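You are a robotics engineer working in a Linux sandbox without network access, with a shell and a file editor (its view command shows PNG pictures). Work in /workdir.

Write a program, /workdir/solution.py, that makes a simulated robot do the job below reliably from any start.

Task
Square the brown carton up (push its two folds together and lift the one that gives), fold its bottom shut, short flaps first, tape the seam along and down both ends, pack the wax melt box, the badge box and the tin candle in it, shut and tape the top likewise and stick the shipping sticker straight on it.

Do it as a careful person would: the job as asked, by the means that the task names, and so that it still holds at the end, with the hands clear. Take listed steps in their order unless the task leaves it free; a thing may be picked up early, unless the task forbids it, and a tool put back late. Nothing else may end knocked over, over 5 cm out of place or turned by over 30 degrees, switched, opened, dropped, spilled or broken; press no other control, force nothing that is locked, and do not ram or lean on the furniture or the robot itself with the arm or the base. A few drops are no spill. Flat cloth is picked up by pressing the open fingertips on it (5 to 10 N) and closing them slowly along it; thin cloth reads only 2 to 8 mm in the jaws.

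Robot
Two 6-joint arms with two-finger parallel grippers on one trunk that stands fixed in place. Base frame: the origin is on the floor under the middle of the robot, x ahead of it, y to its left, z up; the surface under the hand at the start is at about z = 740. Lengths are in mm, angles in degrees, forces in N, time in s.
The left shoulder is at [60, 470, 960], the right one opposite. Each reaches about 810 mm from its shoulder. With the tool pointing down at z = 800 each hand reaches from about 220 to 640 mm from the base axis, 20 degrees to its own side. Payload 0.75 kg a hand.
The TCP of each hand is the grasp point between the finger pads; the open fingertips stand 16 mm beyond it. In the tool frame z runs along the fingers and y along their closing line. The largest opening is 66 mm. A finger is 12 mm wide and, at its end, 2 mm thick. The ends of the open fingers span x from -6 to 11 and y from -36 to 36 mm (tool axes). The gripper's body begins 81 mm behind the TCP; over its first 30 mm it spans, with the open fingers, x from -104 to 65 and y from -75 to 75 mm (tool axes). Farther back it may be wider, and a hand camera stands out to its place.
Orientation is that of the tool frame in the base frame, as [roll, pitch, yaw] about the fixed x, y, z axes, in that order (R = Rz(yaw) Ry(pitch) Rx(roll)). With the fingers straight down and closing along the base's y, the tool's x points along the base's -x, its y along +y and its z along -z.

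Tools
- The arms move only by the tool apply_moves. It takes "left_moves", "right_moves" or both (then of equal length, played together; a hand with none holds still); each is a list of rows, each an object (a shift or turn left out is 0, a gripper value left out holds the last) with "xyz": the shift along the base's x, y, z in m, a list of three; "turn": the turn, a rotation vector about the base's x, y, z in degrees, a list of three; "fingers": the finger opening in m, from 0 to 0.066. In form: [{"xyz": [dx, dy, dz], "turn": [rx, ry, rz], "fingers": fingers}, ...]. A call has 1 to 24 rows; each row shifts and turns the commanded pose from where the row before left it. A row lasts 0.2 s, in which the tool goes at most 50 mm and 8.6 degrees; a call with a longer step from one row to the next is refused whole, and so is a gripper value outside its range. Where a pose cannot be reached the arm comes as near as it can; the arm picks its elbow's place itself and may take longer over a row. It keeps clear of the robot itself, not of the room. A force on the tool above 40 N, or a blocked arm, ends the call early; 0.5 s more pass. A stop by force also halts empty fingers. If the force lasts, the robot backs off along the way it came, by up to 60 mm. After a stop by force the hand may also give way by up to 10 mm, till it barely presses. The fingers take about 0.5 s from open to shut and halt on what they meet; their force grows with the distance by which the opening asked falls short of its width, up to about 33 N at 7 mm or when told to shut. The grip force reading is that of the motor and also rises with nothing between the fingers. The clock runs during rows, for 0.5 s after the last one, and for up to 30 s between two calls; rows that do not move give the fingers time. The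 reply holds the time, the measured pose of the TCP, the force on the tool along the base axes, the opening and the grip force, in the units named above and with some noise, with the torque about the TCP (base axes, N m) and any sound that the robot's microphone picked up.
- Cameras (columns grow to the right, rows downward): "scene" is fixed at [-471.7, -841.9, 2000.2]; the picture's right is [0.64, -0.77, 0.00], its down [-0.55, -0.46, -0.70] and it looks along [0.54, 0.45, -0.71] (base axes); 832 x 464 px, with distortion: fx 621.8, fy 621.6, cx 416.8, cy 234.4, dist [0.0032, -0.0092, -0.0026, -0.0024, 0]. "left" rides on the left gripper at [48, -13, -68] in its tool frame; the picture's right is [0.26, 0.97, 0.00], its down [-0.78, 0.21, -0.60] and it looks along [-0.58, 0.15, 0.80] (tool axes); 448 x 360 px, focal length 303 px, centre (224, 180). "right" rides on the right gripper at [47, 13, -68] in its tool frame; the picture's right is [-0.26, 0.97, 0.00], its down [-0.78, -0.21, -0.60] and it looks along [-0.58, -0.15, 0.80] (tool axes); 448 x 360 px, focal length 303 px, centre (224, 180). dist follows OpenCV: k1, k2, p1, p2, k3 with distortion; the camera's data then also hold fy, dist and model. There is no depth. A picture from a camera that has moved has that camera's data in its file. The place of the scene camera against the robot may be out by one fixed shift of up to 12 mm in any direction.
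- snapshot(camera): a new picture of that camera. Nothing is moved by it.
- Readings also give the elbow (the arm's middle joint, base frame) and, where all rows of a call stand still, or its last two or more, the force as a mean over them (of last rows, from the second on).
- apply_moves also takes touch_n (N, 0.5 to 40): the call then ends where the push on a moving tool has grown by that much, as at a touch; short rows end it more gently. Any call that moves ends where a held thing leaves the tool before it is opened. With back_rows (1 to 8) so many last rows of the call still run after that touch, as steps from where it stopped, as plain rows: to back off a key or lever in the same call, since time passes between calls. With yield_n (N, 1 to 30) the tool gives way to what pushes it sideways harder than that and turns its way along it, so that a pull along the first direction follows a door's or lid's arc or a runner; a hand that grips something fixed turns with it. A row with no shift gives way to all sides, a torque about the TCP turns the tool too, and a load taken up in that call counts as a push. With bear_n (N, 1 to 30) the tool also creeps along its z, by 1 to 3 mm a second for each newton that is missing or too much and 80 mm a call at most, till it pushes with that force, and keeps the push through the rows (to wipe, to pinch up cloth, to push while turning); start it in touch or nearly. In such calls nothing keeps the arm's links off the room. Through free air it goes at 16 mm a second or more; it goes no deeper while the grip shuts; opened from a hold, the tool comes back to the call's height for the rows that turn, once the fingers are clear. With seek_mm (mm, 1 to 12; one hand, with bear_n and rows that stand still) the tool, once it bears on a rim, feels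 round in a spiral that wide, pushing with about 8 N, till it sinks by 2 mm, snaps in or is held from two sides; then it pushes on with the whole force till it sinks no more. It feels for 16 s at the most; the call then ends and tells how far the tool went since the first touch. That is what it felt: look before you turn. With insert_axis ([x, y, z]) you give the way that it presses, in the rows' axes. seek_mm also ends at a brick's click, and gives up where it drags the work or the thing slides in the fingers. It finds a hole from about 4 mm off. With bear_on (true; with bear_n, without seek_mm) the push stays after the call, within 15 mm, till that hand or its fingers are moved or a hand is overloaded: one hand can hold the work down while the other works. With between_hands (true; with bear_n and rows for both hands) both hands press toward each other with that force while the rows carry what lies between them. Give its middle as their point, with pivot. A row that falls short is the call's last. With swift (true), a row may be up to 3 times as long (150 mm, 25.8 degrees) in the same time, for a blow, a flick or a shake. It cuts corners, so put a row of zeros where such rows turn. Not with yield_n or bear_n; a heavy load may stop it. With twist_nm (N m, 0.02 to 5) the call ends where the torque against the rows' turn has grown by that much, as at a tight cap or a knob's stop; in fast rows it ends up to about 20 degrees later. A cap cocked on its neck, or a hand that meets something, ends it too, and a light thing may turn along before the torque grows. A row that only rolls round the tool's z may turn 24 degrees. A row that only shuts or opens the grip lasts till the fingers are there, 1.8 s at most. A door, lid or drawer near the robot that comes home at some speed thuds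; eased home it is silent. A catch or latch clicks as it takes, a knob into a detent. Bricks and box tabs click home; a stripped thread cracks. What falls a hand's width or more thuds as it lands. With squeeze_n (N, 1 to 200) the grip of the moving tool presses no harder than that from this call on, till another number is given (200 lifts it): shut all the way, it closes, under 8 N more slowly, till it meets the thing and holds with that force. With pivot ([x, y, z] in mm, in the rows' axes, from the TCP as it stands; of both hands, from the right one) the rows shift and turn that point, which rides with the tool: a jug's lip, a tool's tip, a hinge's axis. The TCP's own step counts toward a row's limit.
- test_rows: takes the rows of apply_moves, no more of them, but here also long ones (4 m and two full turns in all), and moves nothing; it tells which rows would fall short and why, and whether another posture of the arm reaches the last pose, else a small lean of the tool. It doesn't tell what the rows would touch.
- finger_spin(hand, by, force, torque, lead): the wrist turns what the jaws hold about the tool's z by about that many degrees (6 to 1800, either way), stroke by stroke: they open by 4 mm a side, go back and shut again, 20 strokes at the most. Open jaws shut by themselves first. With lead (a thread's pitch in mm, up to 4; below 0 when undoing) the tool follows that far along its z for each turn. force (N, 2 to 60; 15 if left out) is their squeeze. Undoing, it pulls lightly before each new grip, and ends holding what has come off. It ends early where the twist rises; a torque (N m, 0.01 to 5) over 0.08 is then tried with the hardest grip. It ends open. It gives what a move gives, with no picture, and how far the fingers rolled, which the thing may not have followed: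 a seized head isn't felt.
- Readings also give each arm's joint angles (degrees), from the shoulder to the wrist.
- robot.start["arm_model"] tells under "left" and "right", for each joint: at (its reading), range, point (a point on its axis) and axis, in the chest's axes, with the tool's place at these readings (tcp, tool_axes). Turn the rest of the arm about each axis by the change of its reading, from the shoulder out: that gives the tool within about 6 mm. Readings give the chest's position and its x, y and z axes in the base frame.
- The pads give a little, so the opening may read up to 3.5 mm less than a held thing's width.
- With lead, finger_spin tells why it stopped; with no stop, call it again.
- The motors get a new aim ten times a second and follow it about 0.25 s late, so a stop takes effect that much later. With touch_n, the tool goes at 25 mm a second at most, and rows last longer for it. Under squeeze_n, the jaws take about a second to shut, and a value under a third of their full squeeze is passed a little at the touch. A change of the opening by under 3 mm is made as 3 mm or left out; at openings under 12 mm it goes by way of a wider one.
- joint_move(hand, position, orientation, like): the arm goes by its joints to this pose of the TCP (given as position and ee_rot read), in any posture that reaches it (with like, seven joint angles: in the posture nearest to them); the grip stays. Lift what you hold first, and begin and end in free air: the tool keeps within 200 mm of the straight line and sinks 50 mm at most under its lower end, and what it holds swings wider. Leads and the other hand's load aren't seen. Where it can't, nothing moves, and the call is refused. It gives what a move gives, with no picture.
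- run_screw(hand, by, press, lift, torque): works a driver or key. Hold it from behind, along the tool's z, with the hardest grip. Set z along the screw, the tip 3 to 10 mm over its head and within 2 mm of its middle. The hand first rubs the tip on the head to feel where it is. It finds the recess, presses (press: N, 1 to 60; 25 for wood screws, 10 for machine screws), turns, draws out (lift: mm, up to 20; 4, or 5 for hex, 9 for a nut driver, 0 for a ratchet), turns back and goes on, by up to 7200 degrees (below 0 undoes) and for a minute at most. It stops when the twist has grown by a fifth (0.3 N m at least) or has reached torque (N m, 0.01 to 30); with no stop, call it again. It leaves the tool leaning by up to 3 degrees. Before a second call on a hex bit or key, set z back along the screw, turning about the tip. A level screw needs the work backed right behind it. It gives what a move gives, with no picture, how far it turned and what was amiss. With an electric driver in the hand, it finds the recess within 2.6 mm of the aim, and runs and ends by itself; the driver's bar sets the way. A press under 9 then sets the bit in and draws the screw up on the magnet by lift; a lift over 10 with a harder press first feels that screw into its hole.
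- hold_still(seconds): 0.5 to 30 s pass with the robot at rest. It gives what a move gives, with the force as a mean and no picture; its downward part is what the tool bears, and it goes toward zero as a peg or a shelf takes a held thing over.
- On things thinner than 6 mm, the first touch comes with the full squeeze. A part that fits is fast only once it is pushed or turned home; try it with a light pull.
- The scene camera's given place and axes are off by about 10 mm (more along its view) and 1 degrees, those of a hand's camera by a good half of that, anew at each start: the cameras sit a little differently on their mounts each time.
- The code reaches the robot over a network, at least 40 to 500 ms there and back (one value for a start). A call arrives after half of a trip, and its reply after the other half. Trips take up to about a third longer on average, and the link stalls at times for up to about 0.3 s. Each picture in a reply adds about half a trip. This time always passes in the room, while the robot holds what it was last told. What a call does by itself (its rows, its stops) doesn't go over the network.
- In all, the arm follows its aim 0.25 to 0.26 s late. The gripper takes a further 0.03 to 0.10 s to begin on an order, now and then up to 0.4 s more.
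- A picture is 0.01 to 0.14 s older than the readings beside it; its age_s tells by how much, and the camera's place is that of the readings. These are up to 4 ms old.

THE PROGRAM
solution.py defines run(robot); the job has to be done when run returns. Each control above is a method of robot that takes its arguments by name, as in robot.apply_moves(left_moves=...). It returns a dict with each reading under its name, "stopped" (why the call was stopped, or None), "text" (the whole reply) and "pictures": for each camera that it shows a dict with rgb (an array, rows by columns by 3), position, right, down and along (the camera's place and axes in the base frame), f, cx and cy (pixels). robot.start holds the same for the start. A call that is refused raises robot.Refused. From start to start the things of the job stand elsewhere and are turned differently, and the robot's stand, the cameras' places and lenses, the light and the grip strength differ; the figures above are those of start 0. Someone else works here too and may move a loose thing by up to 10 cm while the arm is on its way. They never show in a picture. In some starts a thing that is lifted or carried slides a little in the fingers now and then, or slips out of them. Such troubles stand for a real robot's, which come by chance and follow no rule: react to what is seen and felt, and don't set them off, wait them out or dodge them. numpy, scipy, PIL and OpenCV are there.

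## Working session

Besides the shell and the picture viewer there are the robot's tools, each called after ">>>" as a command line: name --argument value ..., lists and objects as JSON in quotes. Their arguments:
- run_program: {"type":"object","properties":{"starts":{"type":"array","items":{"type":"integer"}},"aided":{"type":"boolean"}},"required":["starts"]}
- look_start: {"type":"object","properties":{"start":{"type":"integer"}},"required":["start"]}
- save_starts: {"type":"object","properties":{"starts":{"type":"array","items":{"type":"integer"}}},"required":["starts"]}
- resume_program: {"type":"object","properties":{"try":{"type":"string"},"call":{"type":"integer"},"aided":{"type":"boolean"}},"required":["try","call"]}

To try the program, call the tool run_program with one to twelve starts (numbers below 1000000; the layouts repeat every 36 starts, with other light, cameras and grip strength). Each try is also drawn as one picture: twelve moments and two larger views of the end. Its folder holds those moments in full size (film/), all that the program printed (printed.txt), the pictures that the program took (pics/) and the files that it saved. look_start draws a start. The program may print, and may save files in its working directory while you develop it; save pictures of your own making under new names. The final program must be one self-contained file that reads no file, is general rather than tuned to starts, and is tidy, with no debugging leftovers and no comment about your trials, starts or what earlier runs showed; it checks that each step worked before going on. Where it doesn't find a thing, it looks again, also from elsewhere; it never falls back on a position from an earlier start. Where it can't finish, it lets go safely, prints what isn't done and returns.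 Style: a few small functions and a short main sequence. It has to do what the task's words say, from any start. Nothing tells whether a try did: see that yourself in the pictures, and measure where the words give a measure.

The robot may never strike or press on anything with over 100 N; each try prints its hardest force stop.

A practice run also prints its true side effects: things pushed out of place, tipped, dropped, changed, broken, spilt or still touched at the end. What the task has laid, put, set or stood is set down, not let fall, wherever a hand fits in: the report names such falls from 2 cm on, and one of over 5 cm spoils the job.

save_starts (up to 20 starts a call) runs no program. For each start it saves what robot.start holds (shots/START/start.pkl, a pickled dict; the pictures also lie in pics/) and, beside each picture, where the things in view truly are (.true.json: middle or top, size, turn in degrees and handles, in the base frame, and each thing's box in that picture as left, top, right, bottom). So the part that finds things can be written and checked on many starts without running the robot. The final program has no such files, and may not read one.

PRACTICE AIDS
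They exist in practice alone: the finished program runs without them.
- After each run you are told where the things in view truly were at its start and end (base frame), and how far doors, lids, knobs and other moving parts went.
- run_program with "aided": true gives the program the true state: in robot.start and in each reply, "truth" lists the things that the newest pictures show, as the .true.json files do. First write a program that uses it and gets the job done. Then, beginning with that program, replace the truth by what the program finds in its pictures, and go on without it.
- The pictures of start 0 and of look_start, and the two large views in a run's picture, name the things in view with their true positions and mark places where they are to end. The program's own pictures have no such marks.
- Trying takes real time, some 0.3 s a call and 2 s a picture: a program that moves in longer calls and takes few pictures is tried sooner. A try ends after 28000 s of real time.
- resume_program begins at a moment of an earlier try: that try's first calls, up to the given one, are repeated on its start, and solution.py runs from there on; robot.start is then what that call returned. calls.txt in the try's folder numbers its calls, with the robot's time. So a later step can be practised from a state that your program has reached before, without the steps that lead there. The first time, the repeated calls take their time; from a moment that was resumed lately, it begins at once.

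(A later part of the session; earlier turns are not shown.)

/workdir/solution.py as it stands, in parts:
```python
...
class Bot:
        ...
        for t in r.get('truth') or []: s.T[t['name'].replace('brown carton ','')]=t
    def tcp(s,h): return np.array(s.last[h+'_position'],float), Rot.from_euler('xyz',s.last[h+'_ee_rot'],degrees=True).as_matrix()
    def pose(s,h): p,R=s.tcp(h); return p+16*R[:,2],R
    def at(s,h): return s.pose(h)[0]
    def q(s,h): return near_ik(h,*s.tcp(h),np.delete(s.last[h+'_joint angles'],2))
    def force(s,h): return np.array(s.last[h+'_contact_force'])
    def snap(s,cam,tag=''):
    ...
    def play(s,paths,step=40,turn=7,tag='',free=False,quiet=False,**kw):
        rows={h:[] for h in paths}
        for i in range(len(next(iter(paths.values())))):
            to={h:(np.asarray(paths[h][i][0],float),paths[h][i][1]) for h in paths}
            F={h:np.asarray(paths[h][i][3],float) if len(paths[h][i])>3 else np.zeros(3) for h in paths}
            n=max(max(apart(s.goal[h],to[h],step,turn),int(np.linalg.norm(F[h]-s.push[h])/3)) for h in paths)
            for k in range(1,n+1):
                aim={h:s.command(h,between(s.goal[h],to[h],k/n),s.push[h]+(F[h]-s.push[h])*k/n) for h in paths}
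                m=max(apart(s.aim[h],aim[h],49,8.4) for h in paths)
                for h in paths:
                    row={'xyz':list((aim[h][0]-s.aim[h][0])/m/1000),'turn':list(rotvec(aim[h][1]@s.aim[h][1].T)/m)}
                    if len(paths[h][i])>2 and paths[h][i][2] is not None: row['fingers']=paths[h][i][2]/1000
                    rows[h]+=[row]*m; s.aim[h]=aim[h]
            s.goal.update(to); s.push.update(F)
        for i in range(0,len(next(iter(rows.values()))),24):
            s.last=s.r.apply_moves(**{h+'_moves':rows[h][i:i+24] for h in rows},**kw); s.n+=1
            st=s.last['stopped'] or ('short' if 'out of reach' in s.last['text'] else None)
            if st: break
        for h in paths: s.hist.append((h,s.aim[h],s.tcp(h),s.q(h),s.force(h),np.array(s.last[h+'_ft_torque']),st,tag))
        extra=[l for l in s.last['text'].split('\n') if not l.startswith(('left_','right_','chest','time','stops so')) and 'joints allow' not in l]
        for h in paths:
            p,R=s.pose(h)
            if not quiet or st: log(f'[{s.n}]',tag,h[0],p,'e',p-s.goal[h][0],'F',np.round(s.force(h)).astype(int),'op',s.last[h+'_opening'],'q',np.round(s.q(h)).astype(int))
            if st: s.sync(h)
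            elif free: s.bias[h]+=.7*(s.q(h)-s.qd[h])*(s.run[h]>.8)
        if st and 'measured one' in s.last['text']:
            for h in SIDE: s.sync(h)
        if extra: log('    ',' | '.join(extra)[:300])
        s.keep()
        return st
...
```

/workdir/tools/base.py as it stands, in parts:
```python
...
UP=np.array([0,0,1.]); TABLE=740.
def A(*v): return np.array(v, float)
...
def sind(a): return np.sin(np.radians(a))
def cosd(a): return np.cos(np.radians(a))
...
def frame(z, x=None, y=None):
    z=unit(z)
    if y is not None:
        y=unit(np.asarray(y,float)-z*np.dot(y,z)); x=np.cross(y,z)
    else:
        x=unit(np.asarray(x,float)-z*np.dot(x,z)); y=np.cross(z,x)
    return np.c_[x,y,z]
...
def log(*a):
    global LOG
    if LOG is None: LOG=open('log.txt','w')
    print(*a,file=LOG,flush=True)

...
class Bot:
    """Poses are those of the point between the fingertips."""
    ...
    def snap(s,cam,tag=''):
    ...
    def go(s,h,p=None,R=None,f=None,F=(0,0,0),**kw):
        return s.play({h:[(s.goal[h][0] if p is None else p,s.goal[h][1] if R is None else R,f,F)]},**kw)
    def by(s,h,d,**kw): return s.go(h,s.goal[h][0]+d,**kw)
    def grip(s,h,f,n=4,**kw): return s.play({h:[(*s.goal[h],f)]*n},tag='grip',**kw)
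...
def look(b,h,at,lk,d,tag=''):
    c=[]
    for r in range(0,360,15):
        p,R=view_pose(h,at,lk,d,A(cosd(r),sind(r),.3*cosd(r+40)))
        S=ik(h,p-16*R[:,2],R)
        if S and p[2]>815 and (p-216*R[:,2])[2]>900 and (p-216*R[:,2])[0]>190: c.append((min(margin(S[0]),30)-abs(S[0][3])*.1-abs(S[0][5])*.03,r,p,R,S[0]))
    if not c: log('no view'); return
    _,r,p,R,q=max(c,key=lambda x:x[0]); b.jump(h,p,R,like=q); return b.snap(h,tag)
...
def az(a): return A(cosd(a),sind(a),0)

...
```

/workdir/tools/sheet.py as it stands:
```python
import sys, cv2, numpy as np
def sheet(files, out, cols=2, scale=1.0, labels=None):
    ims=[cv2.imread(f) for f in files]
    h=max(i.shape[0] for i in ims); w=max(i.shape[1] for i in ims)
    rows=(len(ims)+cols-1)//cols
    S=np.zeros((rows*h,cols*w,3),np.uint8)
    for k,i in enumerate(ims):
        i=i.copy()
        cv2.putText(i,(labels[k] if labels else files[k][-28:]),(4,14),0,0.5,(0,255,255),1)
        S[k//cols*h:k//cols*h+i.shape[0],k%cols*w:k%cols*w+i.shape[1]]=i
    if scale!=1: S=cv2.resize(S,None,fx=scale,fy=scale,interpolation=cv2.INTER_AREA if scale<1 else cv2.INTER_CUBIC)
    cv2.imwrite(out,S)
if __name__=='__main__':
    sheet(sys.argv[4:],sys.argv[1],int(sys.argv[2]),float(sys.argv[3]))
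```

View /workdir/view/a.png

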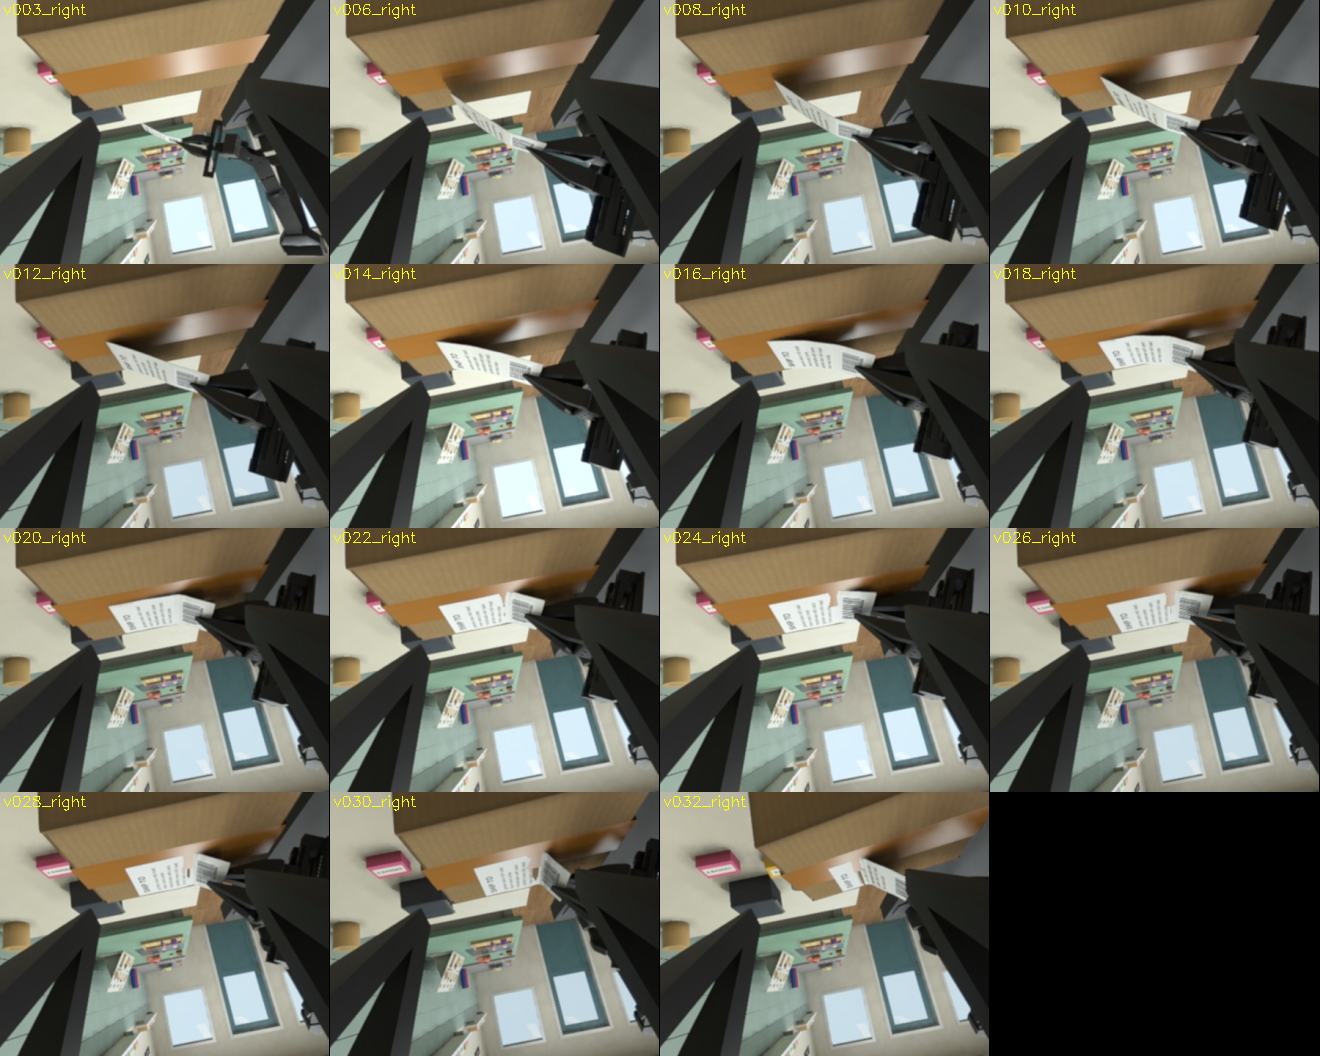

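```bash
cd /workdir && grep -n "" runs/073*/calls.txt | tail -36 | head -26 | tail -8; cat > tools/e55.py <<'E'
def run(robot):
    b=Bot(robot)
    u=az(-1); w=np.cross(UP,u); c=A(401,-70,920.5)+30*w
    def see(tag='',cam='scene'):
        b.T={}; b.snap(cam); t=b.T.get('shipping sticker')
        if t: log('   ',tag,np.round(A((t['centre']-c)@u,(t['centre']-c)@w,(t['centre']-c)[2])),t['yaw'],t['tilt'],t['foot_top_z'],[k for k in t if k not in('name','centre','size','yaw','tilt','foot_top_z','box')])
    RR=lambda L:frame(-u*sind(L)-UP*cosd(L),x=-u)
    b.go('right',c+70*u+120*UP-100*w,RR(12),46); b.go('right',c+30*u+50*UP,free=True); b.go('right',c+30*u+8*UP,free=True,step=10); see('',"right")
    b.go('right',c+30*u,F=-8*UP,step=5); see('pressed far','right')
    b.go('right',c+30*u+12*UP);b.go('right',c-8*u+12*UP,step=10); b.go('right',c-8*u,F=-11*UP,step=5); see('pressed','right')
    b.grip('left',10); see('open','right')
    for a,z in ((-49,3),(-54,4),(-60,6),(-75,12),(-100,40)):
        b.go('left',c+a*u+z*UP,step=6); see(f'{a} {z}','right')
    b.by('left',A(0,150,60)); b.go('right',c-8*u+20*UP); see('off','right')
    for a in (-22,-42,30,0):
        b.go('right',c+a*u+15*UP,step=10); b.go('right',c+a*u,F=-8*UP,step=5); b.go('right',c+a*u+15*UP); see(f'dab {a}','right')
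    b.by('right',A(0,-150,80)); look(b,'right',c+10*UP,A(0,1,-.3),200); see('end','right'); see('end')
E
tools/mk e55 073 427
```

```text
421:421 490.1 s snapshot
422:422 491.1 s apply_moves
423:423 491.1 s snapshot
424:424 492.1 s apply_moves
425:425 492.2 s snapshot
426:426 493.0 s apply_moves
427:427 493.1 s snapshot
428:428 494.5 s apply_moves
call 427 time 493.1 state of 493.0
```

>>> resume_program --try "073_start33" --call 427 --aided true

```text
start 33: the program crashed; ended at 493 s after 0 calls; force stops 0; side effects: order sticker is still touched; picture: runs/074_start33/film.png
truly, at the start (base frame, mm): brown carton middle [469.0, -5.0, 742.0], turned -90.0 degrees; wax melt box middle [469.0, 180.0, 756.0], turned 0.0 degrees; brown carton inside top [424.0, -5.0, 818.0], turned -90.0 degrees; badge box middle [612.0, 133.0, 754.0], turned 179.0 degrees; tin candle middle [457.0, 272.0, 758.0], turned 40.0 degrees; shipping sticker middle [554.0, 290.0, 815.0], turned -90.0 degrees; brown carton front bottom flap middle [380.0, -5.0, 742.0], turned to 0.0 degrees (shut 90.0, open 0.0); brown carton back bottom flap middle [380.0, -155.0, 751.0], turned to 0.0 degrees (shut 90.0, open 0.0); brown carton left bottom flap middle [384.0, 25.0, 748.0], turned to 0.0 degrees (shut 90.0, open 0.0); label feeder middle [580.0, 290.0, 777.0], turned -90.0 degrees; brown carton right bottom flap middle [384.0, -185.0, 744.0], turned to -0.0 degrees (shut 90.0, open 0.0); brown carton left wall middle [469.0, 25.0, 748.0], turned to 2.0 degrees (shut 90.0, open 0.0); brown carton back wall middle [469.0, -155.0, 751.0], turned to 178.0 degrees (shut 90.0, open 0.0); brown carton right wall middle [469.0, -185.0, 744.0], turned to 2.0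 degrees (shut 90.0, open 0.0); brown carton left top flap middle [554.0, 25.0, 748.0], turned to 0.0 degrees (shut 90.0, open 0.0); brown carton front top flap middle [558.0, -5.0, 742.0], turned to 0.0 degrees (shut 90.0, open 0.0)
truly, at the end (base frame, mm): brown carton middle [399.0, -147.0, 868.0], turned -1.0 degrees; wax melt box middle [469.0, 180.0, 756.0], turned 0.0 degrees; brown carton inside top [401.0, -70.0, 912.0], turned -1.0 degrees; badge box middle [612.0, 133.0, 754.0], turned 179.0 degrees; tin candle middle [457.0, 272.0, 758.0], turned 40.0 degrees; shipping sticker middle [403.0, -38.0, 929.0], turned -89.0 degrees; brown carton left bottom flap middle [332.0, -69.0, 914.0], turned to 90.0 degrees (shut 90.0, open 0.0); brown carton back bottom flap middle [402.0, -31.0, 917.0], turned to 90.3 degrees (shut 90.0, open 0.0); brown carton front bottom flap middle [400.0, -109.0, 918.0], turned to 90.2 degrees (shut 90.0, open 0.0); brown carton left wall middle [294.0, -69.0, 867.0], turned to 89.8 degrees (shut 90.0, open 0.0); brown carton back wall middle [402.0, 6.0, 866.0], turned to 90.2 degrees (shut 90.0, open 0.0); brown carton right bottom flap middle [470.0, -71.0, 914.0], turned to 90.0 degrees (shut 90.0, open 0.0); brown carton back top flap middle [402.0, 5.0, 778.0], turned to 0.1 degrees (shut 90.0, open 0.0); brown carton right wall middle [508.0, -72.0, 867.0], turned to 89.8 degrees (shut 90.0, open 0.0); brown carton front top flap middle [399.0, -148.0, 779.0], turned to 0.5 degrees (shut 90.0, open 0.0); brown carton right top flap middle [508.0, -73.0, 782.0], turned to -0.0 degrees (shut 90.0, open 0.0)
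truly, parts that move: brown carton front bottom flap turns from 90 (shut) to 0 (open) degrees: 0 at the start, 0 to 90.2 on the way, 90.2 at the end; brown carton back bottom flap turns from 90 (shut) to 0 (open) degrees: 0 at the start, 0 to 90.3 on the way, 90.3 at the end; brown carton left bottom flap turns from 90 (shut) to 0 (open) degrees: 0 at the start, 0 to 90 on the way, 90 at the end; brown carton right bottom flap turns from 90 (shut) to 0 (open) degrees: -0 at the start, -0 to 90 on the way, 90 at the end; brown carton left wall turns from 90 (shut) to 0 (open) degrees: 2 at the start, 2 to 89.8 on the way, 89.8 at the end; brown carton back wall turns from 90 (shut) to 0 (open) degrees: 178 at the start, 90.2 to 178 on the way, 90.2 at the end; brown carton right wall turns from 90 (shut) to 0 (open) degrees: 2 at the start, 2 to 89.8 on the way, 89.8 at the end; brown carton left top flap turns from 90 (shut) to 0 (open) degrees: 0 at the start, 0 to 0 on the way, 0 at the end
Traceback (most recent call last):
  File "solution.py", line 266, in run
    b.go('right',c+70*u+120*UP-100*w,RR(12),46); b.go('right',c+30*u+50*UP,free=True); b.go('right',c+30*u+8*UP,free=True,step=10); see('',"right")
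    ~~~~^^^^^^^^^^^^^^^^^^^^^^^^^^^^^^^^^^^^^^^
  File "solution.py", line 135, in go
    return s.play({h:[(s.goal[h][0] if p is None else p,s.goal[h][1] if R is None else R,f,F)]},**kw)
           ~~~~~~^^^^^^^^^^^^^^^^^^^^^^^^^^^^^^^^^^^^^^^^^^^^^^^^^^^^^^^^^^^^^^^^^^^^^^^^^^^^^^^^^^^^
  File "solution.py", line 111, in play
    aim={h:s.command(h,between(s.goal[h],to[h],k/n),s.push[h]+(F[h]-s.push[h])*k/n) for h in paths}
           ~~~~~~~~~^^^^^^^^^^^^^^^^^^^^^^^^^^^^^^^^^^^^^^^^^^^^^^^^^^^^^^^^^^^^^^^
  File "solution.py", line 97, in command
    q=near_ik(h,pose[0]-16*pose[1][:,2],pose[1],s.qd[h]); d=q-s.anchor[h]; m=np.abs(d)>.1
  File "solution.py", line 60, in near_ik
    if not S: raise ValueError(f'out of reach {h} {p}')
              ^^^^^^^^^^^^^^^^^^^^^^^^^^^^^^^^^^^^^^^^^
ValueError: out of reach right [ 468.5 -144.9 1054.6]
```

```bash
cd /workdir && tools/lg | grep -v snap; python3 tools/show.py - 4 330 right
```

```text
cat: /workdir/runs/074_start33/log.txt: No such file or directory
Traceback (most recent call last):
  File "/workdir/tools/show.py", line 23, in <module>
    cv2.imwrite('/workdir/view/a.png',np.vstack([np.hstack(ims[i:i+cols]) for i in range(0,len(ims),cols)]))
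                                      ~~~~~~~~~^^^^^^^^^^^^^^^^^^^^^^^^^^^^^^^^^^^^^^^^^^^^^^^^^^^^^^^^^^^^
ValueError: need at least one array to concatenate
```

View /workdir/view/a.png

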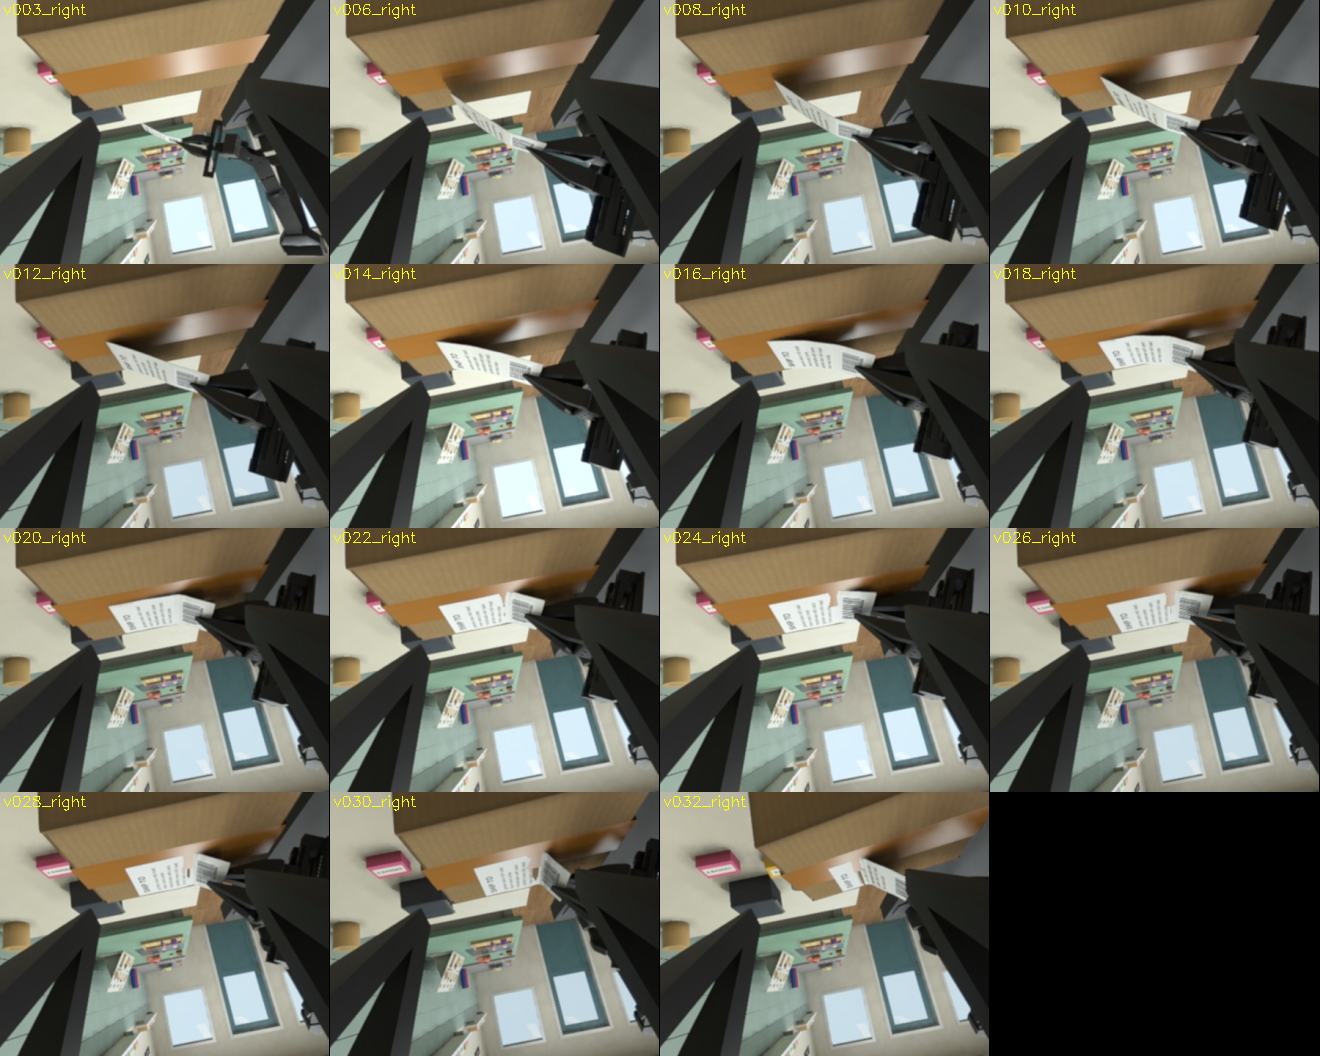

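```bash
cd /workdir && sed -i 's/RR=lambda L:frame(-u\*sind(L)-UP\*cosd(L),x=-u)/RR=lambda L:frame(-u*sind(L)-UP*cosd(L),x=-u)/; s/c+70\*u+120\*UP-100\*w,RR(12),46); b.go(.right.,c+30\*u+50\*UP,free=True)/c+10*u+70*UP-110*w,RR(3),46); b.go("right",c+22*u+30*UP,free=True)/; s/c+30\*u/c+26*u/g; s/(-22,-42,30,0)/(-22,-42,26,0)/' tools/e55.py && tools/mk e55 073 427
```

```text
call 427 time 493.1 state of 493.0
```

>>> resume_program --try "073_start33" --call 427 --aided true

```text
start 33: the program crashed; ended at 497 s after 1 calls; force stops 0; side effects: order sticker is still touched; picture: runs/075_start33/film.png
truly, at the start (base frame, mm): brown carton middle [469.0, -5.0, 742.0], turned -90.0 degrees; wax melt box middle [469.0, 180.0, 756.0], turned 0.0 degrees; brown carton inside top [424.0, -5.0, 818.0], turned -90.0 degrees; badge box middle [612.0, 133.0, 754.0], turned 179.0 degrees; tin candle middle [457.0, 272.0, 758.0], turned 40.0 degrees; shipping sticker middle [554.0, 290.0, 815.0], turned -90.0 degrees; brown carton front bottom flap middle [380.0, -5.0, 742.0], turned to 0.0 degrees (shut 90.0, open 0.0); brown carton back bottom flap middle [380.0, -155.0, 751.0], turned to 0.0 degrees (shut 90.0, open 0.0); brown carton left bottom flap middle [384.0, 25.0, 748.0], turned to 0.0 degrees (shut 90.0, open 0.0); label feeder middle [580.0, 290.0, 777.0], turned -90.0 degrees; brown carton right bottom flap middle [384.0, -185.0, 744.0], turned to -0.0 degrees (shut 90.0, open 0.0); brown carton left wall middle [469.0, 25.0, 748.0], turned to 2.0 degrees (shut 90.0, open 0.0); brown carton back wall middle [469.0, -155.0, 751.0], turned to 178.0 degrees (shut 90.0, open 0.0); brown carton right wall middle [469.0, -185.0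, 744.0], turned to 2.0 degrees (shut 90.0, open 0.0); brown carton left top flap middle [554.0, 25.0, 748.0], turned to 0.0 degrees (shut 90.0, open 0.0); brown carton front top flap middle [558.0, -5.0, 742.0], turned to 0.0 degrees (shut 90.0, open 0.0)
truly, at the end (base frame, mm): brown carton middle [399.0, -148.0, 868.0], turned -1.0 degrees; brown carton inside top [401.0, -71.0, 912.0], turned -1.0 degrees; badge box middle [612.0, 133.0, 754.0], turned 179.0 degrees; shipping sticker middle [403.0, -38.0, 928.0], turned -90.0 degrees; brown carton left bottom flap middle [332.0, -69.0, 914.0], turned to 90.0 degrees (shut 90.0, open 0.0); brown carton back bottom flap middle [402.0, -32.0, 917.0], turned to 90.3 degrees (shut 90.0, open 0.0); brown carton front bottom flap middle [400.0, -109.0, 918.0], turned to 90.2 degrees (shut 90.0, open 0.0); brown carton left wall middle [294.0, -69.0, 867.0], turned to 89.8 degrees (shut 90.0, open 0.0); brown carton right bottom flap middle [469.0, -72.0, 914.0], turned to 90.0 degrees (shut 90.0, open 0.0); brown carton left top flap middle [294.0, -70.0, 782.0], turned to 0.0 degrees (shut 90.0, open 0.0); brown carton right wall middle [508.0, -73.0, 867.0], turned to 89.8 degrees (shut 90.0, open 0.0); brown carton front top flap middle [399.0, -148.0, 779.0], turned to 0.5 degrees (shut 90.0, open 0.0); brown carton right top flap middle [508.0, -74.0, 782.0], turned to -0.0 degrees (shut 90.0, open 0.0); label feeder middle [580.0, 290.0, 777.0], turned -90.0 degrees
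truly, parts that move: brown carton front bottom flap turns from 90 (shut) to 0 (open) degrees: 0 at the start, 0 to 90.2 on the way, 90.2 at the end; brown carton back bottom flap turns from 90 (shut) to 0 (open) degrees: 0 at the start, 0 to 90.3 on the way, 90.3 at the end; brown carton left bottom flap turns from 90 (shut) to 0 (open) degrees: 0 at the start, 0 to 90 on the way, 90 at the end; brown carton right bottom flap turns from 90 (shut) to 0 (open) degrees: -0 at the start, -0 to 90 on the way, 90 at the end; brown carton left wall turns from 90 (shut) to 0 (open) degrees: 2 at the start, 2 to 89.8 on the way, 89.8 at the end; brown carton back wall turns from 90 (shut) to 0 (open) degrees: 178 at the start, 178 to 178 on the way, 178 at the end; brown carton right wall turns from 90 (shut) to 0 (open) degrees: 2 at the start, 2 to 89.8 on the way, 89.8 at the end; brown carton left top flap turns from 90 (shut) to 0 (open) degrees: 0 at the start, 0 to 0 on the way, 0 at the end
Traceback (most recent call last):
  File "solution.py", line 266, in run
    b.go('right',c+10*u+70*UP-110*w,RR(3),46); b.go("right",c+22*u+30*UP,free=True); b.go('right',c+26*u+8*UP,free=True,step=10); see('',"right")
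                                               ~~~~^^^^^^^^^^^^^^^^^^^^^^^^^^^^^^^^
  File "solution.py", line 135, in go
    return s.play({h:[(s.goal[h][0] if p is None else p,s.goal[h][1] if R is None else R,f,F)]},**kw)
           ~~~~~~^^^^^^^^^^^^^^^^^^^^^^^^^^^^^^^^^^^^^^^^^^^^^^^^^^^^^^^^^^^^^^^^^^^^^^^^^^^^^^^^^^^^
  File "solution.py", line 111, in play
    aim={h:s.command(h,between(s.goal[h],to[h],k/n),s.push[h]+(F[h]-s.push[h])*k/n) for h in paths}
           ~~~~~~~~~^^^^^^^^^^^^^^^^^^^^^^^^^^^^^^^^^^^^^^^^^^^^^^^^^^^^^^^^^^^^^^^
  File "solution.py", line 97, in command
    q=near_ik(h,pose[0]-16*pose[1][:,2],pose[1],s.qd[h]); d=q-s.anchor[h]; m=np.abs(d)>.1
  File "solution.py", line 60, in near_ik
    if not S: raise ValueError(f'out of reach {h} {p}')
              ^^^^^^^^^^^^^^^^^^^^^^^^^^^^^^^^^^^^^^^^^
ValueError: out of reach right [424.4 -40.4 966.5]
```

```bash
cd /workdir && tools/lg | grep -v snap; python3 tools/show.py - 5 260 right
```

```text
[1] r [410.6 -151. 989.3] e [1. -0.9 -1.2] F [-3 -3 -1] op 45.8 q [41 25 65 2 92 42]Traceback (most recent call last):
  File "/workdir/tools/show.py", line 23, in <module>
    cv2.imwrite('/workdir/view/a.png',np.vstack([np.hstack(ims[i:i+cols]) for i in range(0,len(ims),cols)]))
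                                      ~~~~~~~~~^^^^^^^^^^^^^^^^^^^^^^^^^^^^^^^^^^^^^^^^^^^^^^^^^^^^^^^^^^^^
    return _nx.concatenate(arrs, 0, dtype=dtype, casting=casting)
           ~~~~~~~~~~~~~~~^^^^^^^^^^^^^^^^^^^^^^^^^^^^^^^^^^^^^^^
ValueError: need at least one array to concatenate
```

```bash
cd /workdir && cat > tools/dry <<'E'
#!/usr/bin/env python3
# runs solution.py on a mock robot that follows every row exactly
import runpy,sys,os,pickle,base64,numpy as np
from scipy.spatial.transform import Rotation as Rot
os.makedirs('/tmp/dry',exist_ok=True); G=runpy.run_path('/workdir/solution.py'); os.chdir('/tmp/dry')
S=pickle.loads(base64.b64decode(G['STATE']))
class M:
    def __init__(s): s.P={h:S['aim'][h] for h in G['SIDE']}; s.Q=dict(S['qd']); s.start=s.rep()
    def rep(s):
        r=dict(time=0.,stopped=None,text='',truth=[])
        for h,(p,R) in s.P.items():
            s.Q[h]=G['near_ik'](h,p,R,s.Q[h])
            r.update({h+'_position':p,h+'_ee_rot':Rot.from_matrix(R).as_euler('xyz',degrees=True),h+'_joint angles':np.insert(s.Q[h],2,0),h+'_contact_force':[0,0,0],h+'_ft_torque':[0,0,0],h+'_opening':20})
        return r
    def apply_moves(s,**k):
        for h in s.P:
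            for r in k.get(h+'_moves',[]): s.P[h]=(s.P[h][0]+1000*np.array(r['xyz']),Rot.from_rotvec(r['turn'],degrees=True).as_matrix()@s.P[h][1])
        return s.rep()
    def joint_move(s,hand,position,orientation,like): s.P[hand]=(np.array(position),Rot.from_euler('xyz',orientation,degrees=True).as_matrix()); s.Q[hand]=np.delete(like,2); return s.rep()
    def snapshot(s,camera): return dict(s.rep(),pictures={camera:dict(rgb=np.zeros((4,4,3),np.uint8))})
    def hold_still(s,seconds): return s.rep()
G['run'](M()); print('dry ok')
E
chmod +x tools/dry
python3 - <<'E'
s=open('/workdir/tools/e55.py').read()
s=s.replace("RR=lambda L:frame(-u*sind(L)-UP*cosd(L),x=-u)","RR=lambda L:frame(w*sind(L)-UP*cosd(L),x=w)").replace("RR(3),46","RR(25),20").replace("c-8*u","c-0*u")
open('/workdir/tools/e55.py','w').write(s)
E
tools/mk e55 073 427; tools/dry; grep -v snap /tmp/dry/log.txt | head -8
```

```text
call 427 time 493.1 state of 493.0
dry ok
[2]  r [ 409.4 -150.1 1006.2] e [-0.2  0.1 15.7] F [0 0 0] op 20 q [ 33  10  88  22  66 118]
     
[3]  r [424.4 -38.6 958.2] e [0.9 1.8 7.7] F [0 0 0] op 20 q [ 43  29  69  19  65 128]
     
[4]  r [427.9 -41.6 927.8] e [ 0.4 -1.1 -0.7] F [0 0 0] op 20 q [ 43  31  72  21  61 126]
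     
[6]  r [427.2 -46.1 909.4] e [ -0.4  -5.6 -11.1] F [0 0 0] op 20 q [ 43  32  73  20  61 126]
     
```

>>> resume_program --try "073_start33" --call 427 --aided true

```text
start 33: the program ran to its end; ended at 534 s after 46 calls; force stops 0; side effects: none; picture: runs/076_start33/film.png
truly, at the start (base frame, mm): brown carton middle [469.0, -5.0, 742.0], turned -90.0 degrees; wax melt box middle [469.0, 180.0, 756.0], turned 0.0 degrees; brown carton inside top [424.0, -5.0, 818.0], turned -90.0 degrees; badge box middle [612.0, 133.0, 754.0], turned 179.0 degrees; tin candle middle [457.0, 272.0, 758.0], turned 40.0 degrees; shipping sticker middle [554.0, 290.0, 815.0], turned -90.0 degrees; brown carton front bottom flap middle [380.0, -5.0, 742.0], turned to 0.0 degrees (shut 90.0, open 0.0); brown carton back bottom flap middle [380.0, -155.0, 751.0], turned to 0.0 degrees (shut 90.0, open 0.0); brown carton left bottom flap middle [384.0, 25.0, 748.0], turned to 0.0 degrees (shut 90.0, open 0.0); label feeder middle [580.0, 290.0, 777.0], turned -90.0 degrees; brown carton right bottom flap middle [384.0, -185.0, 744.0], turned to -0.0 degrees (shut 90.0, open 0.0); brown carton left wall middle [469.0, 25.0, 748.0], turned to 2.0 degrees (shut 90.0, open 0.0); brown carton back wall middle [469.0, -155.0, 751.0], turned to 178.0 degrees (shut 90.0, open 0.0); brown carton right wall middle [469.0, -185.0, 744.0], turned to 2.0 degrees (shut 90.0, open 0.0); brown carton left top flap middle [554.0, 25.0, 748.0], turned to 0.0 degrees (shut 90.0, open 0.0); brown carton front top flap middle [558.0, -5.0, 742.0], turned to 0.0 degrees (shut 90.0, open 0.0)
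truly, at the end (base frame, mm): brown carton middle [398.0, -148.0, 866.0], turned -1.0 degrees; wax melt box middle [469.0, 180.0, 756.0], turned 0.0 degrees; brown carton inside top [399.0, -71.0, 911.0], turned -1.0 degrees; badge box middle [612.0, 133.0, 754.0], turned 179.0 degrees; shipping sticker middle [399.0, -39.0, 919.0], turned -89.0 degrees; brown carton front bottom flap middle [399.0, -109.0, 917.0], turned to 90.2 degrees (shut 90.0, open 0.0); brown carton right bottom flap middle [468.0, -72.0, 913.0], turned to 90.0 degrees (shut 90.0, open 0.0); brown carton left bottom flap middle [331.0, -70.0, 913.0], turned to 90.0 degrees (shut 90.0, open 0.0); brown carton back bottom flap middle [401.0, -32.0, 917.0], turned to 90.3 degrees (shut 90.0, open 0.0); brown carton right wall middle [507.0, -72.0, 866.0], turned to 89.7 degrees (shut 90.0, open 0.0); brown carton left wall middle [293.0, -69.0, 866.0], turned to 89.7 degrees (shut 90.0, open 0.0); brown carton back wall middle [401.0, 6.0, 866.0], turned to 90.3 degrees (shut 90.0, open 0.0); brown carton front top flap middle [398.0, -148.0, 778.0], turned to -0.0 degrees (shut 90.0, open 0.0); brown carton right top flap middle [507.0, -73.0, 782.0], turned to -0.0 degrees (shut 90.0, open 0.0); brown carton left top flap middle [293.0, -69.0, 782.0], turned to 0.0 degrees (shut 90.0, open 0.0); label feeder middle [580.0, 290.0, 777.0], turned -90.0 degrees
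truly, parts that move: brown carton front bottom flap turns from 90 (shut) to 0 (open) degrees: 0 at the start, 0 to 90.2 on the way, 90.2 at the end; brown carton back bottom flap turns from 90 (shut) to 0 (open) degrees: 0 at the start, 0 to 90.3 on the way, 90.3 at the end; brown carton left bottom flap turns from 90 (shut) to 0 (open) degrees: 0 at the start, 0 to 90 on the way, 90 at the end; brown carton right bottom flap turns from 90 (shut) to 0 (open) degrees: -0 at the start, -0 to 90 on the way, 90 at the end; brown carton left wall turns from 90 (shut) to 0 (open) degrees: 2 at the start, 2 to 89.8 on the way, 89.7 at the end; brown carton back wall turns from 90 (shut) to 0 (open) degrees: 178 at the start, 90.2 to 178 on the way, 90.3 at the end; brown carton right wall turns from 90 (shut) to 0 (open) degrees: 2 at the start, 2 to 89.8 on the way, 89.7 at the end; brown carton left top flap turns from 90 (shut) to 0 (open) degrees: 0 at the start, 0 to 0 on the way, 0 at the end
```

```bash
cd /workdir && tools/lg | grep -v snap; python3 tools/show.py - 5 260 right
```

```text
[1] r [408.5 -167.8 999.7] e [-1.1 -17.7 9.2] F [-3 -2 0] op 19.8 q [29 14 85 27 76 -175]
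 right hand out of reach, approached as far as the arm can: row 15 (row 15: joint 6 at its end (1 is at the shoulder); short by 2.0 mm and 4.0 degrees)
[2] r [423. -38.2 945.3] e [-0.5 2.2 -5.2] F [-3 -4 -2] op 19.8 q [41 34 63 25 72 -164]
[3] r [429.4 -38.8 928.4] e [1.9 1.6 -0.1] F [0 0 1] op 19.8 q [40 35 65 26 69 -165]
 [1. 2. 8.] -90.0 1 [919.0, 938.0] []
[5] r [428.4 -40.4 922.8] e [0.9 0.1 2.3] F [0 -1 16] op 18.9 q [40 35 66 26 69 -166]
 pressed far [1. 2. 8.] -90.0 0 [919.0, 937.0] []
[7] r [427.5 -42.7 931.3] e [0. -2.2 -1.2] F [-1 0 -1] op 19.8 q [40 35 65 25 71 -165]
[8] r [402.7 -38.8 934.4] e [1.2 1.2 1.9] F [4 4 0] op 19.8 q [42 31 71 26 67 -164]
[9] r [402.6 -41.8 922.7] e [1.1 -1.8 2.2] F [-2 -2 17] op 19.1 q [42 31 73 26 65 -165]
 pressed [1. 1. 8.] -90.0 0 [919.0, 937.0] []
[11] grip l [360.5 -40.3 926.1] e [3.9 -1.1 2.6] F [0 0 0] op 9.9 q [78 41 71 -66 68 13]
 open [-1. 2. 4.] -90.0 0 [919.0, 932.0] []
[13] l [354.5 -41.6 925.2] e [2. -2.5 1.7] F [1 -5 -1] op 9.9 q [78 41 71 -66 69 14]
 -49 3 [-1. 3. 4.] -90.0 0 [919.0, 929.0] []
[15] l [349. -41.7 926.3] e [1.4 -2.7 1.8] F [1 -5 -1] op 9.9 q [79 41 72 -65 69 15]
 -54 4 [-1. 3. 4.] -90.0 0 [919.0, 928.0] []
[17] l [342.9 -40.6 928.2] e [1.3 -1.7 1.7] F [1 -4 -2] op 9.9 q [79 40 72 -65 69 15]
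 -60 6 [-1. 3. 2.] -90.0 0 [919.0, 927.0] []
[19] l [328.3 -40.3 932.9] e [1.7 -1.6 0.4] F [0 -5 -2] op 9.9 q [81 39 73 -65 71 15]
 -75 12 [-2. 3. 0.] -90.0 0 [919.0, 923.0] []
[21] l [303.7 -40.2 961.2] e [2.1 -1.9 0.7] F [0 -1 -1] op 9.9 q [84 37 72 -63 75 13]
 -100 40 [-2. 3. 0.] -90.0 0 [919.0, 923.0] []
[23] l [304.5 106.4 1025.6] e [2.9 -5.4 5.1] F [1 -2 0] op 9.9 q [81 6 108 -65 70 17]
[24] r [401.3 -41. 940.3] e [-0.2 -1. -0.2] F [1 0 -2] op 19.8 q [43 30 71 25 68 -164]
 off [-3. -1. -2.] -89.0 0 [919.0, 920.0] []
[26] r [380.9 -38.9 936.5] e [1.4 0.7 1. ] F [3 4 1] op 19.8 q [44 27 77 26 64 -163]
[27] r [379.2 -39.2 923. ] e [-0.3 0.5 2.5] F [0 0 15] op 18.9 q [44 28 78 26 62 -165]
[28] r [378.7 -41.5 935.1] e [-0.8 -1.9 -0.4] F [1 0 -2] op 19.8 q [44 27 77 26 65 -163]
 dab -22 [-3. -0. -2.] -89.0 0 [919.0, 920.0] []
[30] r [361.4 -39.5 936.7] e [1.9 -0.2 1.2] F [4 3 1] op 19.8 q [46 24 81 26 62 -163]
[31] r [359.7 -40.4 922.8] e [0.1 -1.1 2.3] F [0 -1 15] op 18.9 q [46 25 83 27 60 -164]
[32] r [358.2 -39.8 934.8] e [-1.4 -0.5 -0.7] F [0 0 -2] op 19.8 q [46 24 81 26 62 -163]
 dab -42 [-3. 1. -2.] -89.0 0 [919.0, 920.0] []
[34] r [426.8 -42.6 934.5] e [-0.7 -2.1 -1. ] F [-4 -3 0] op 19.8 q [40 34 65 26 71 -165]
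[35] r [429. -41.2 922.2] e [1.4 -0.8 1.7] F [1 0 15] op 18.9 q [40 35 66 26 69 -166]
[36] r [428.1 -42.4 934.5] e [0.6 -1.9 -1. ] F [0 0 -2] op 19.8 q [40 35 64 25 71 -164]
 dab 26 [-3. 1. -2.] -89.0 0 [919.0, 920.0] []
[38] r [402.8 -40.3 936.6] e [1.2 -0.3 1.1] F [4 3 0] op 19.8 q [42 30 72 26 67 -164]
[39] r [401.8 -39.5 922.5] e [0.3 0.5 2. ] F [2 0 15] op 18.9 q [43 31 73 26 65 -165]
[40] r [401.3 -41.1 933.9] e [-0.2 -1.1 -1.6] F [0 0 -2] op 19.8 q [42 30 71 26 67 -164]
 dab 0 [-3. 1. -2.] -89.0 0 [919.0, 920.0] []
[42] r [400.8 -187.4 1015.8] e [-0.7 2.6 0.3] F [3 2 0] op 19.8 q [27 10 87 27 78 -175]
[43] jump right [405.9 -136.1 980.8] e [1.8 -1.4 7.8] q [29 14 93 39 64 -85] 
 end [-3. 1. -2.] -89.0 0 [919.0, 920.0] []
 end [-3. 1. -2.] -89.0 0 [919.0, 920.0] []
```

```bash
cd /workdir
cat tools/layouts.py; python3 tools/layouts.py
```

```text
import json,glob,numpy as np,cv2
def truth(s):
    T={}
    for f in glob.glob(f'/workdir/shots/{s}/pics/*.true.json'):
        d=json.load(open(f))
        for t in (d if isinstance(d,list) else d.get('things',d)): T[t['name']]=t
    return T
if __name__=='__main__':
  ims=[]; k=.2
  for s in range(36):
    T=truth(s); im=np.full((135,270,3),255,np.uint8); px=lambda P:np.int32([( (470-p[1])*k,(800-p[0])*k) for p in P])
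    cv2.line(im,*map(tuple,px([(170,470),(170,-870)])),(0,0,0)); cv2.circle(im,tuple(px([(400,0)])[0]),2,(0,0,255),-1)
    for n,col in (('brown carton',(60,120,180)),('wax melt box',(0,200,220)),('badge box',(180,80,255)),('tin candle',(160,160,0)),('label feeder',(120,0,0)),('red tape gun',(0,0,220))):
        t=T.get(n)
        if not t: continue
        a=np.radians(t['yaw']); u=np.array([np.cos(a),np.sin(a)]); v=np.array([-u[1],u[0]]); c=np.array(t['centre'][:2]); L,W=t['size'][:2]
        if n=='brown carton': c=c+75*u; L,W=360,252
        cv2.polylines(im,[px([c+u*L/2*i+v*W/2*j for i,j in((1,1),(1,-1),(-1,-1),(-1,1))])],True,col,1,cv2.LINE_AA)
    cv2.putText(im,str(s),(2,12),0,.45,(0,0,0)); cv2.rectangle(im,(0,0),(269,134),(200,200,200)); ims.append(im)
  cv2.imwrite('/workdir/view/a.png',np.vstack([np.hstack(ims[i:i+6]) for i in range(0,36,6)]))
```

View /workdir/view/a.png

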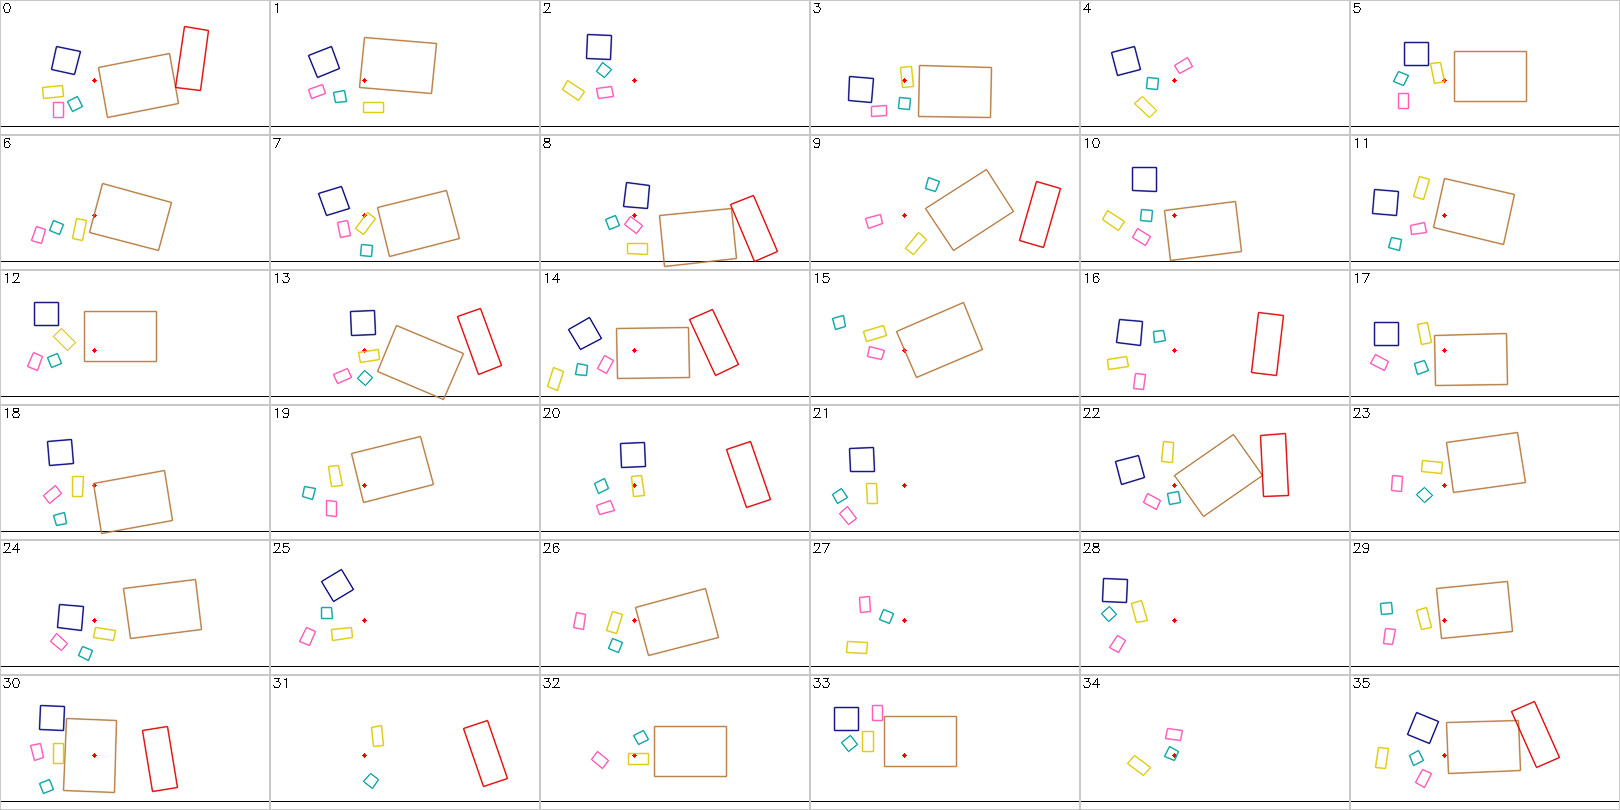

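```bash
cd /workdir && python3 - <<'E'
import cv2,numpy as np
ims=[]
for s in list(range(0,20))+[36,72,108,144]:
    i=cv2.imread(f'shots/{s}/pics/000_scene.png'); i=cv2.resize(i,(380,212),interpolation=cv2.INTER_AREA); cv2.putText(i,str(s),(3,16),0,.6,(0,255,255),2); ims.append(i)
cv2.imwrite('view/a.png',np.vstack([np.hstack(ims[i:i+4]) for i in range(0,24,4)]))
E
cat tools/vis.py
```

```text
import numpy as np,cv2,itertools
from scipy.spatial.transform import Rotation as Rot
from scipy.ndimage import map_coordinates
from scipy.optimize import least_squares
def project(pic,P):
    d=np.asarray(P,float)-pic['position']
    z=np.maximum(d@pic['along'],1.); x=d@pic['right']/z; y=d@pic['down']/z
    if 'dist' in pic:
        k1,k2,p1,p2,k3=pic['dist']; r=np.minimum(x*x+y*y,1.5); k=1+k1*r+k2*r*r+k3*r**3
        x,y=x*k+2*p1*x*y+p2*(r+2*x*x),y*k+p1*(r+2*y*y)+2*p2*x*y
    return np.stack([pic['cx']+pic['f']*x-.5,pic['cy']+pic.get('fy',pic['f'])*y-.5],-1)
def axes(pic):
    U,_,V=np.linalg.svd(np.c_[pic['right'],pic['down'],pic['along']]); return U@V
def posed(pic,p,R): return dict(pic,position=p,right=R[:,0],down=R[:,1],along=R[:,2])
CORN=np.array(list(itertools.product((0,1),repeat=3)),float)
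def slab(o,a,b,c): return np.asarray(o,float)+CORN@np.array([a,b,c],float)
T=3.5
def carton_parts(th=2,flaps=None):
    """carton frame: u,v,n ; origin on table under the middle of the front wall."""
    flaps=flaps or {}
    s,c=np.sin(np.radians(th)),np.cos(np.radians(th))
    H=np.array([[-105,0,T],[105,0,T],[105+150*c,0,T+150*s],[-105+150*c,0,T+150*s]]); V=np.array([0,1.,0]); out=[]
    for k,name in enumerate(['front','right','back','left']):
        a,b=H[k],H[(k+1)%4]; d=(b-a)/np.linalg.norm(b-a); n=np.cross(V,d); h,fl=((50.5,75),(47,76))[k%2]
        out.append(slab(a-h*V,b-a,2*h*V,T*n))
        for e,sg in (('top',1),('bottom',-1)):
            f=np.radians(flaps.get(name+' '+e,0)); w=sg*V*np.cos(f)-n*np.sin(f); m=n*np.cos(f)+sg*V*np.sin(f)
            out.append(slab(a+3*d+sg*h*V+n*T/2-m*T/2,b-a-6*d,fl*w,T*m))
    return np.array(out)
def chroma(rgb,white):
    L=np.log(rgb.astype('f4')+4)-np.log(np.asarray(white,'f4')+4)
    return L[...,0]-L[...,1],L[...,1]-L[...,2],L[...,1]
def outline(parts,pic,gap=7):
    uv=[project(pic,p) for p in parts]; hulls=[cv2.convexHull(q.astype('f4'),returnPoints=False)[:,0] for q in uv]
    h,w=pic['rgb'].shape[:2]; cover=np.zeros((h,w),np.uint8); S=[]
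    for q,H in zip(uv,hulls): cv2.fillConvexPoly(cover,np.int32(np.clip(q[H],-3e3,3e3)*16),1,shift=4)
    for k,(q,H) in enumerate(zip(uv,hulls)):
        for a,b in zip(H,np.roll(H,-1)):
            e=q[b]-q[a]; l=np.linalg.norm(e)
            if l<gap: continue
            n=np.array([e[1],-e[0]])/l; n*=np.sign(n@(q[a]-q[H].mean(0))); m=min(int(l/gap),60)
            S+=[(k,a,b,t,*n) for t in (np.arange(m)+.5)/m]
    S=np.array(S).reshape(-1,6); k,a,b=S[:,:3].T.astype(int); t=S[:,3:4]; n=S[:,4:]
    at=lambda P:P[k,a]*(1-t)+P[k,b]*t
    q=project(pic,at(parts)); ok=(q>4).all(1)&(q<[w-5,h-5]).all(1)
    for d in (2.5,):
        o=np.clip(np.round(q+d*n).astype(int),0,[w-1,h-1]); ok&=cover[o[:,1],o[:,0]]==0
    k,a,b,t,n=k[ok],a[ok],b[ok],t[ok],n[ok]
    return at,n,cover
def search(soft,hidden,q,n,reach):
    r=np.arange(-reach-2,reach+2.01,.5); P=q[:,None]+r[None,:,None]*n[:,None]
    g=lambda im:map_coordinates(im,[P[...,1],P[...,0]],order=1,mode='nearest')
    v=g(soft); hid=g(hidden)
    step=v[:,:-8]-v[:,8:]+ (v[:,2:-6]-v[:,6:-2]); step=step*(np.maximum(np.maximum(hid[:,:-8],hid[:,8:]),hid[:,4:-4])<.3)
    i=np.argmax(step*(1-.3*np.abs(r[4:-4])/reach),1); rows=np.arange(len(q))
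    j=np.clip(i,1,step.shape[1]-2); a,b,c=step[rows,j-1],step[rows,j],step[rows,j+1]
    d=r[4:-4][j]+.5*np.clip((a-c)/np.minimum(2*(a-2*b+c),-1e-6),-1,1)
    return d,step[rows,i]>.8
```

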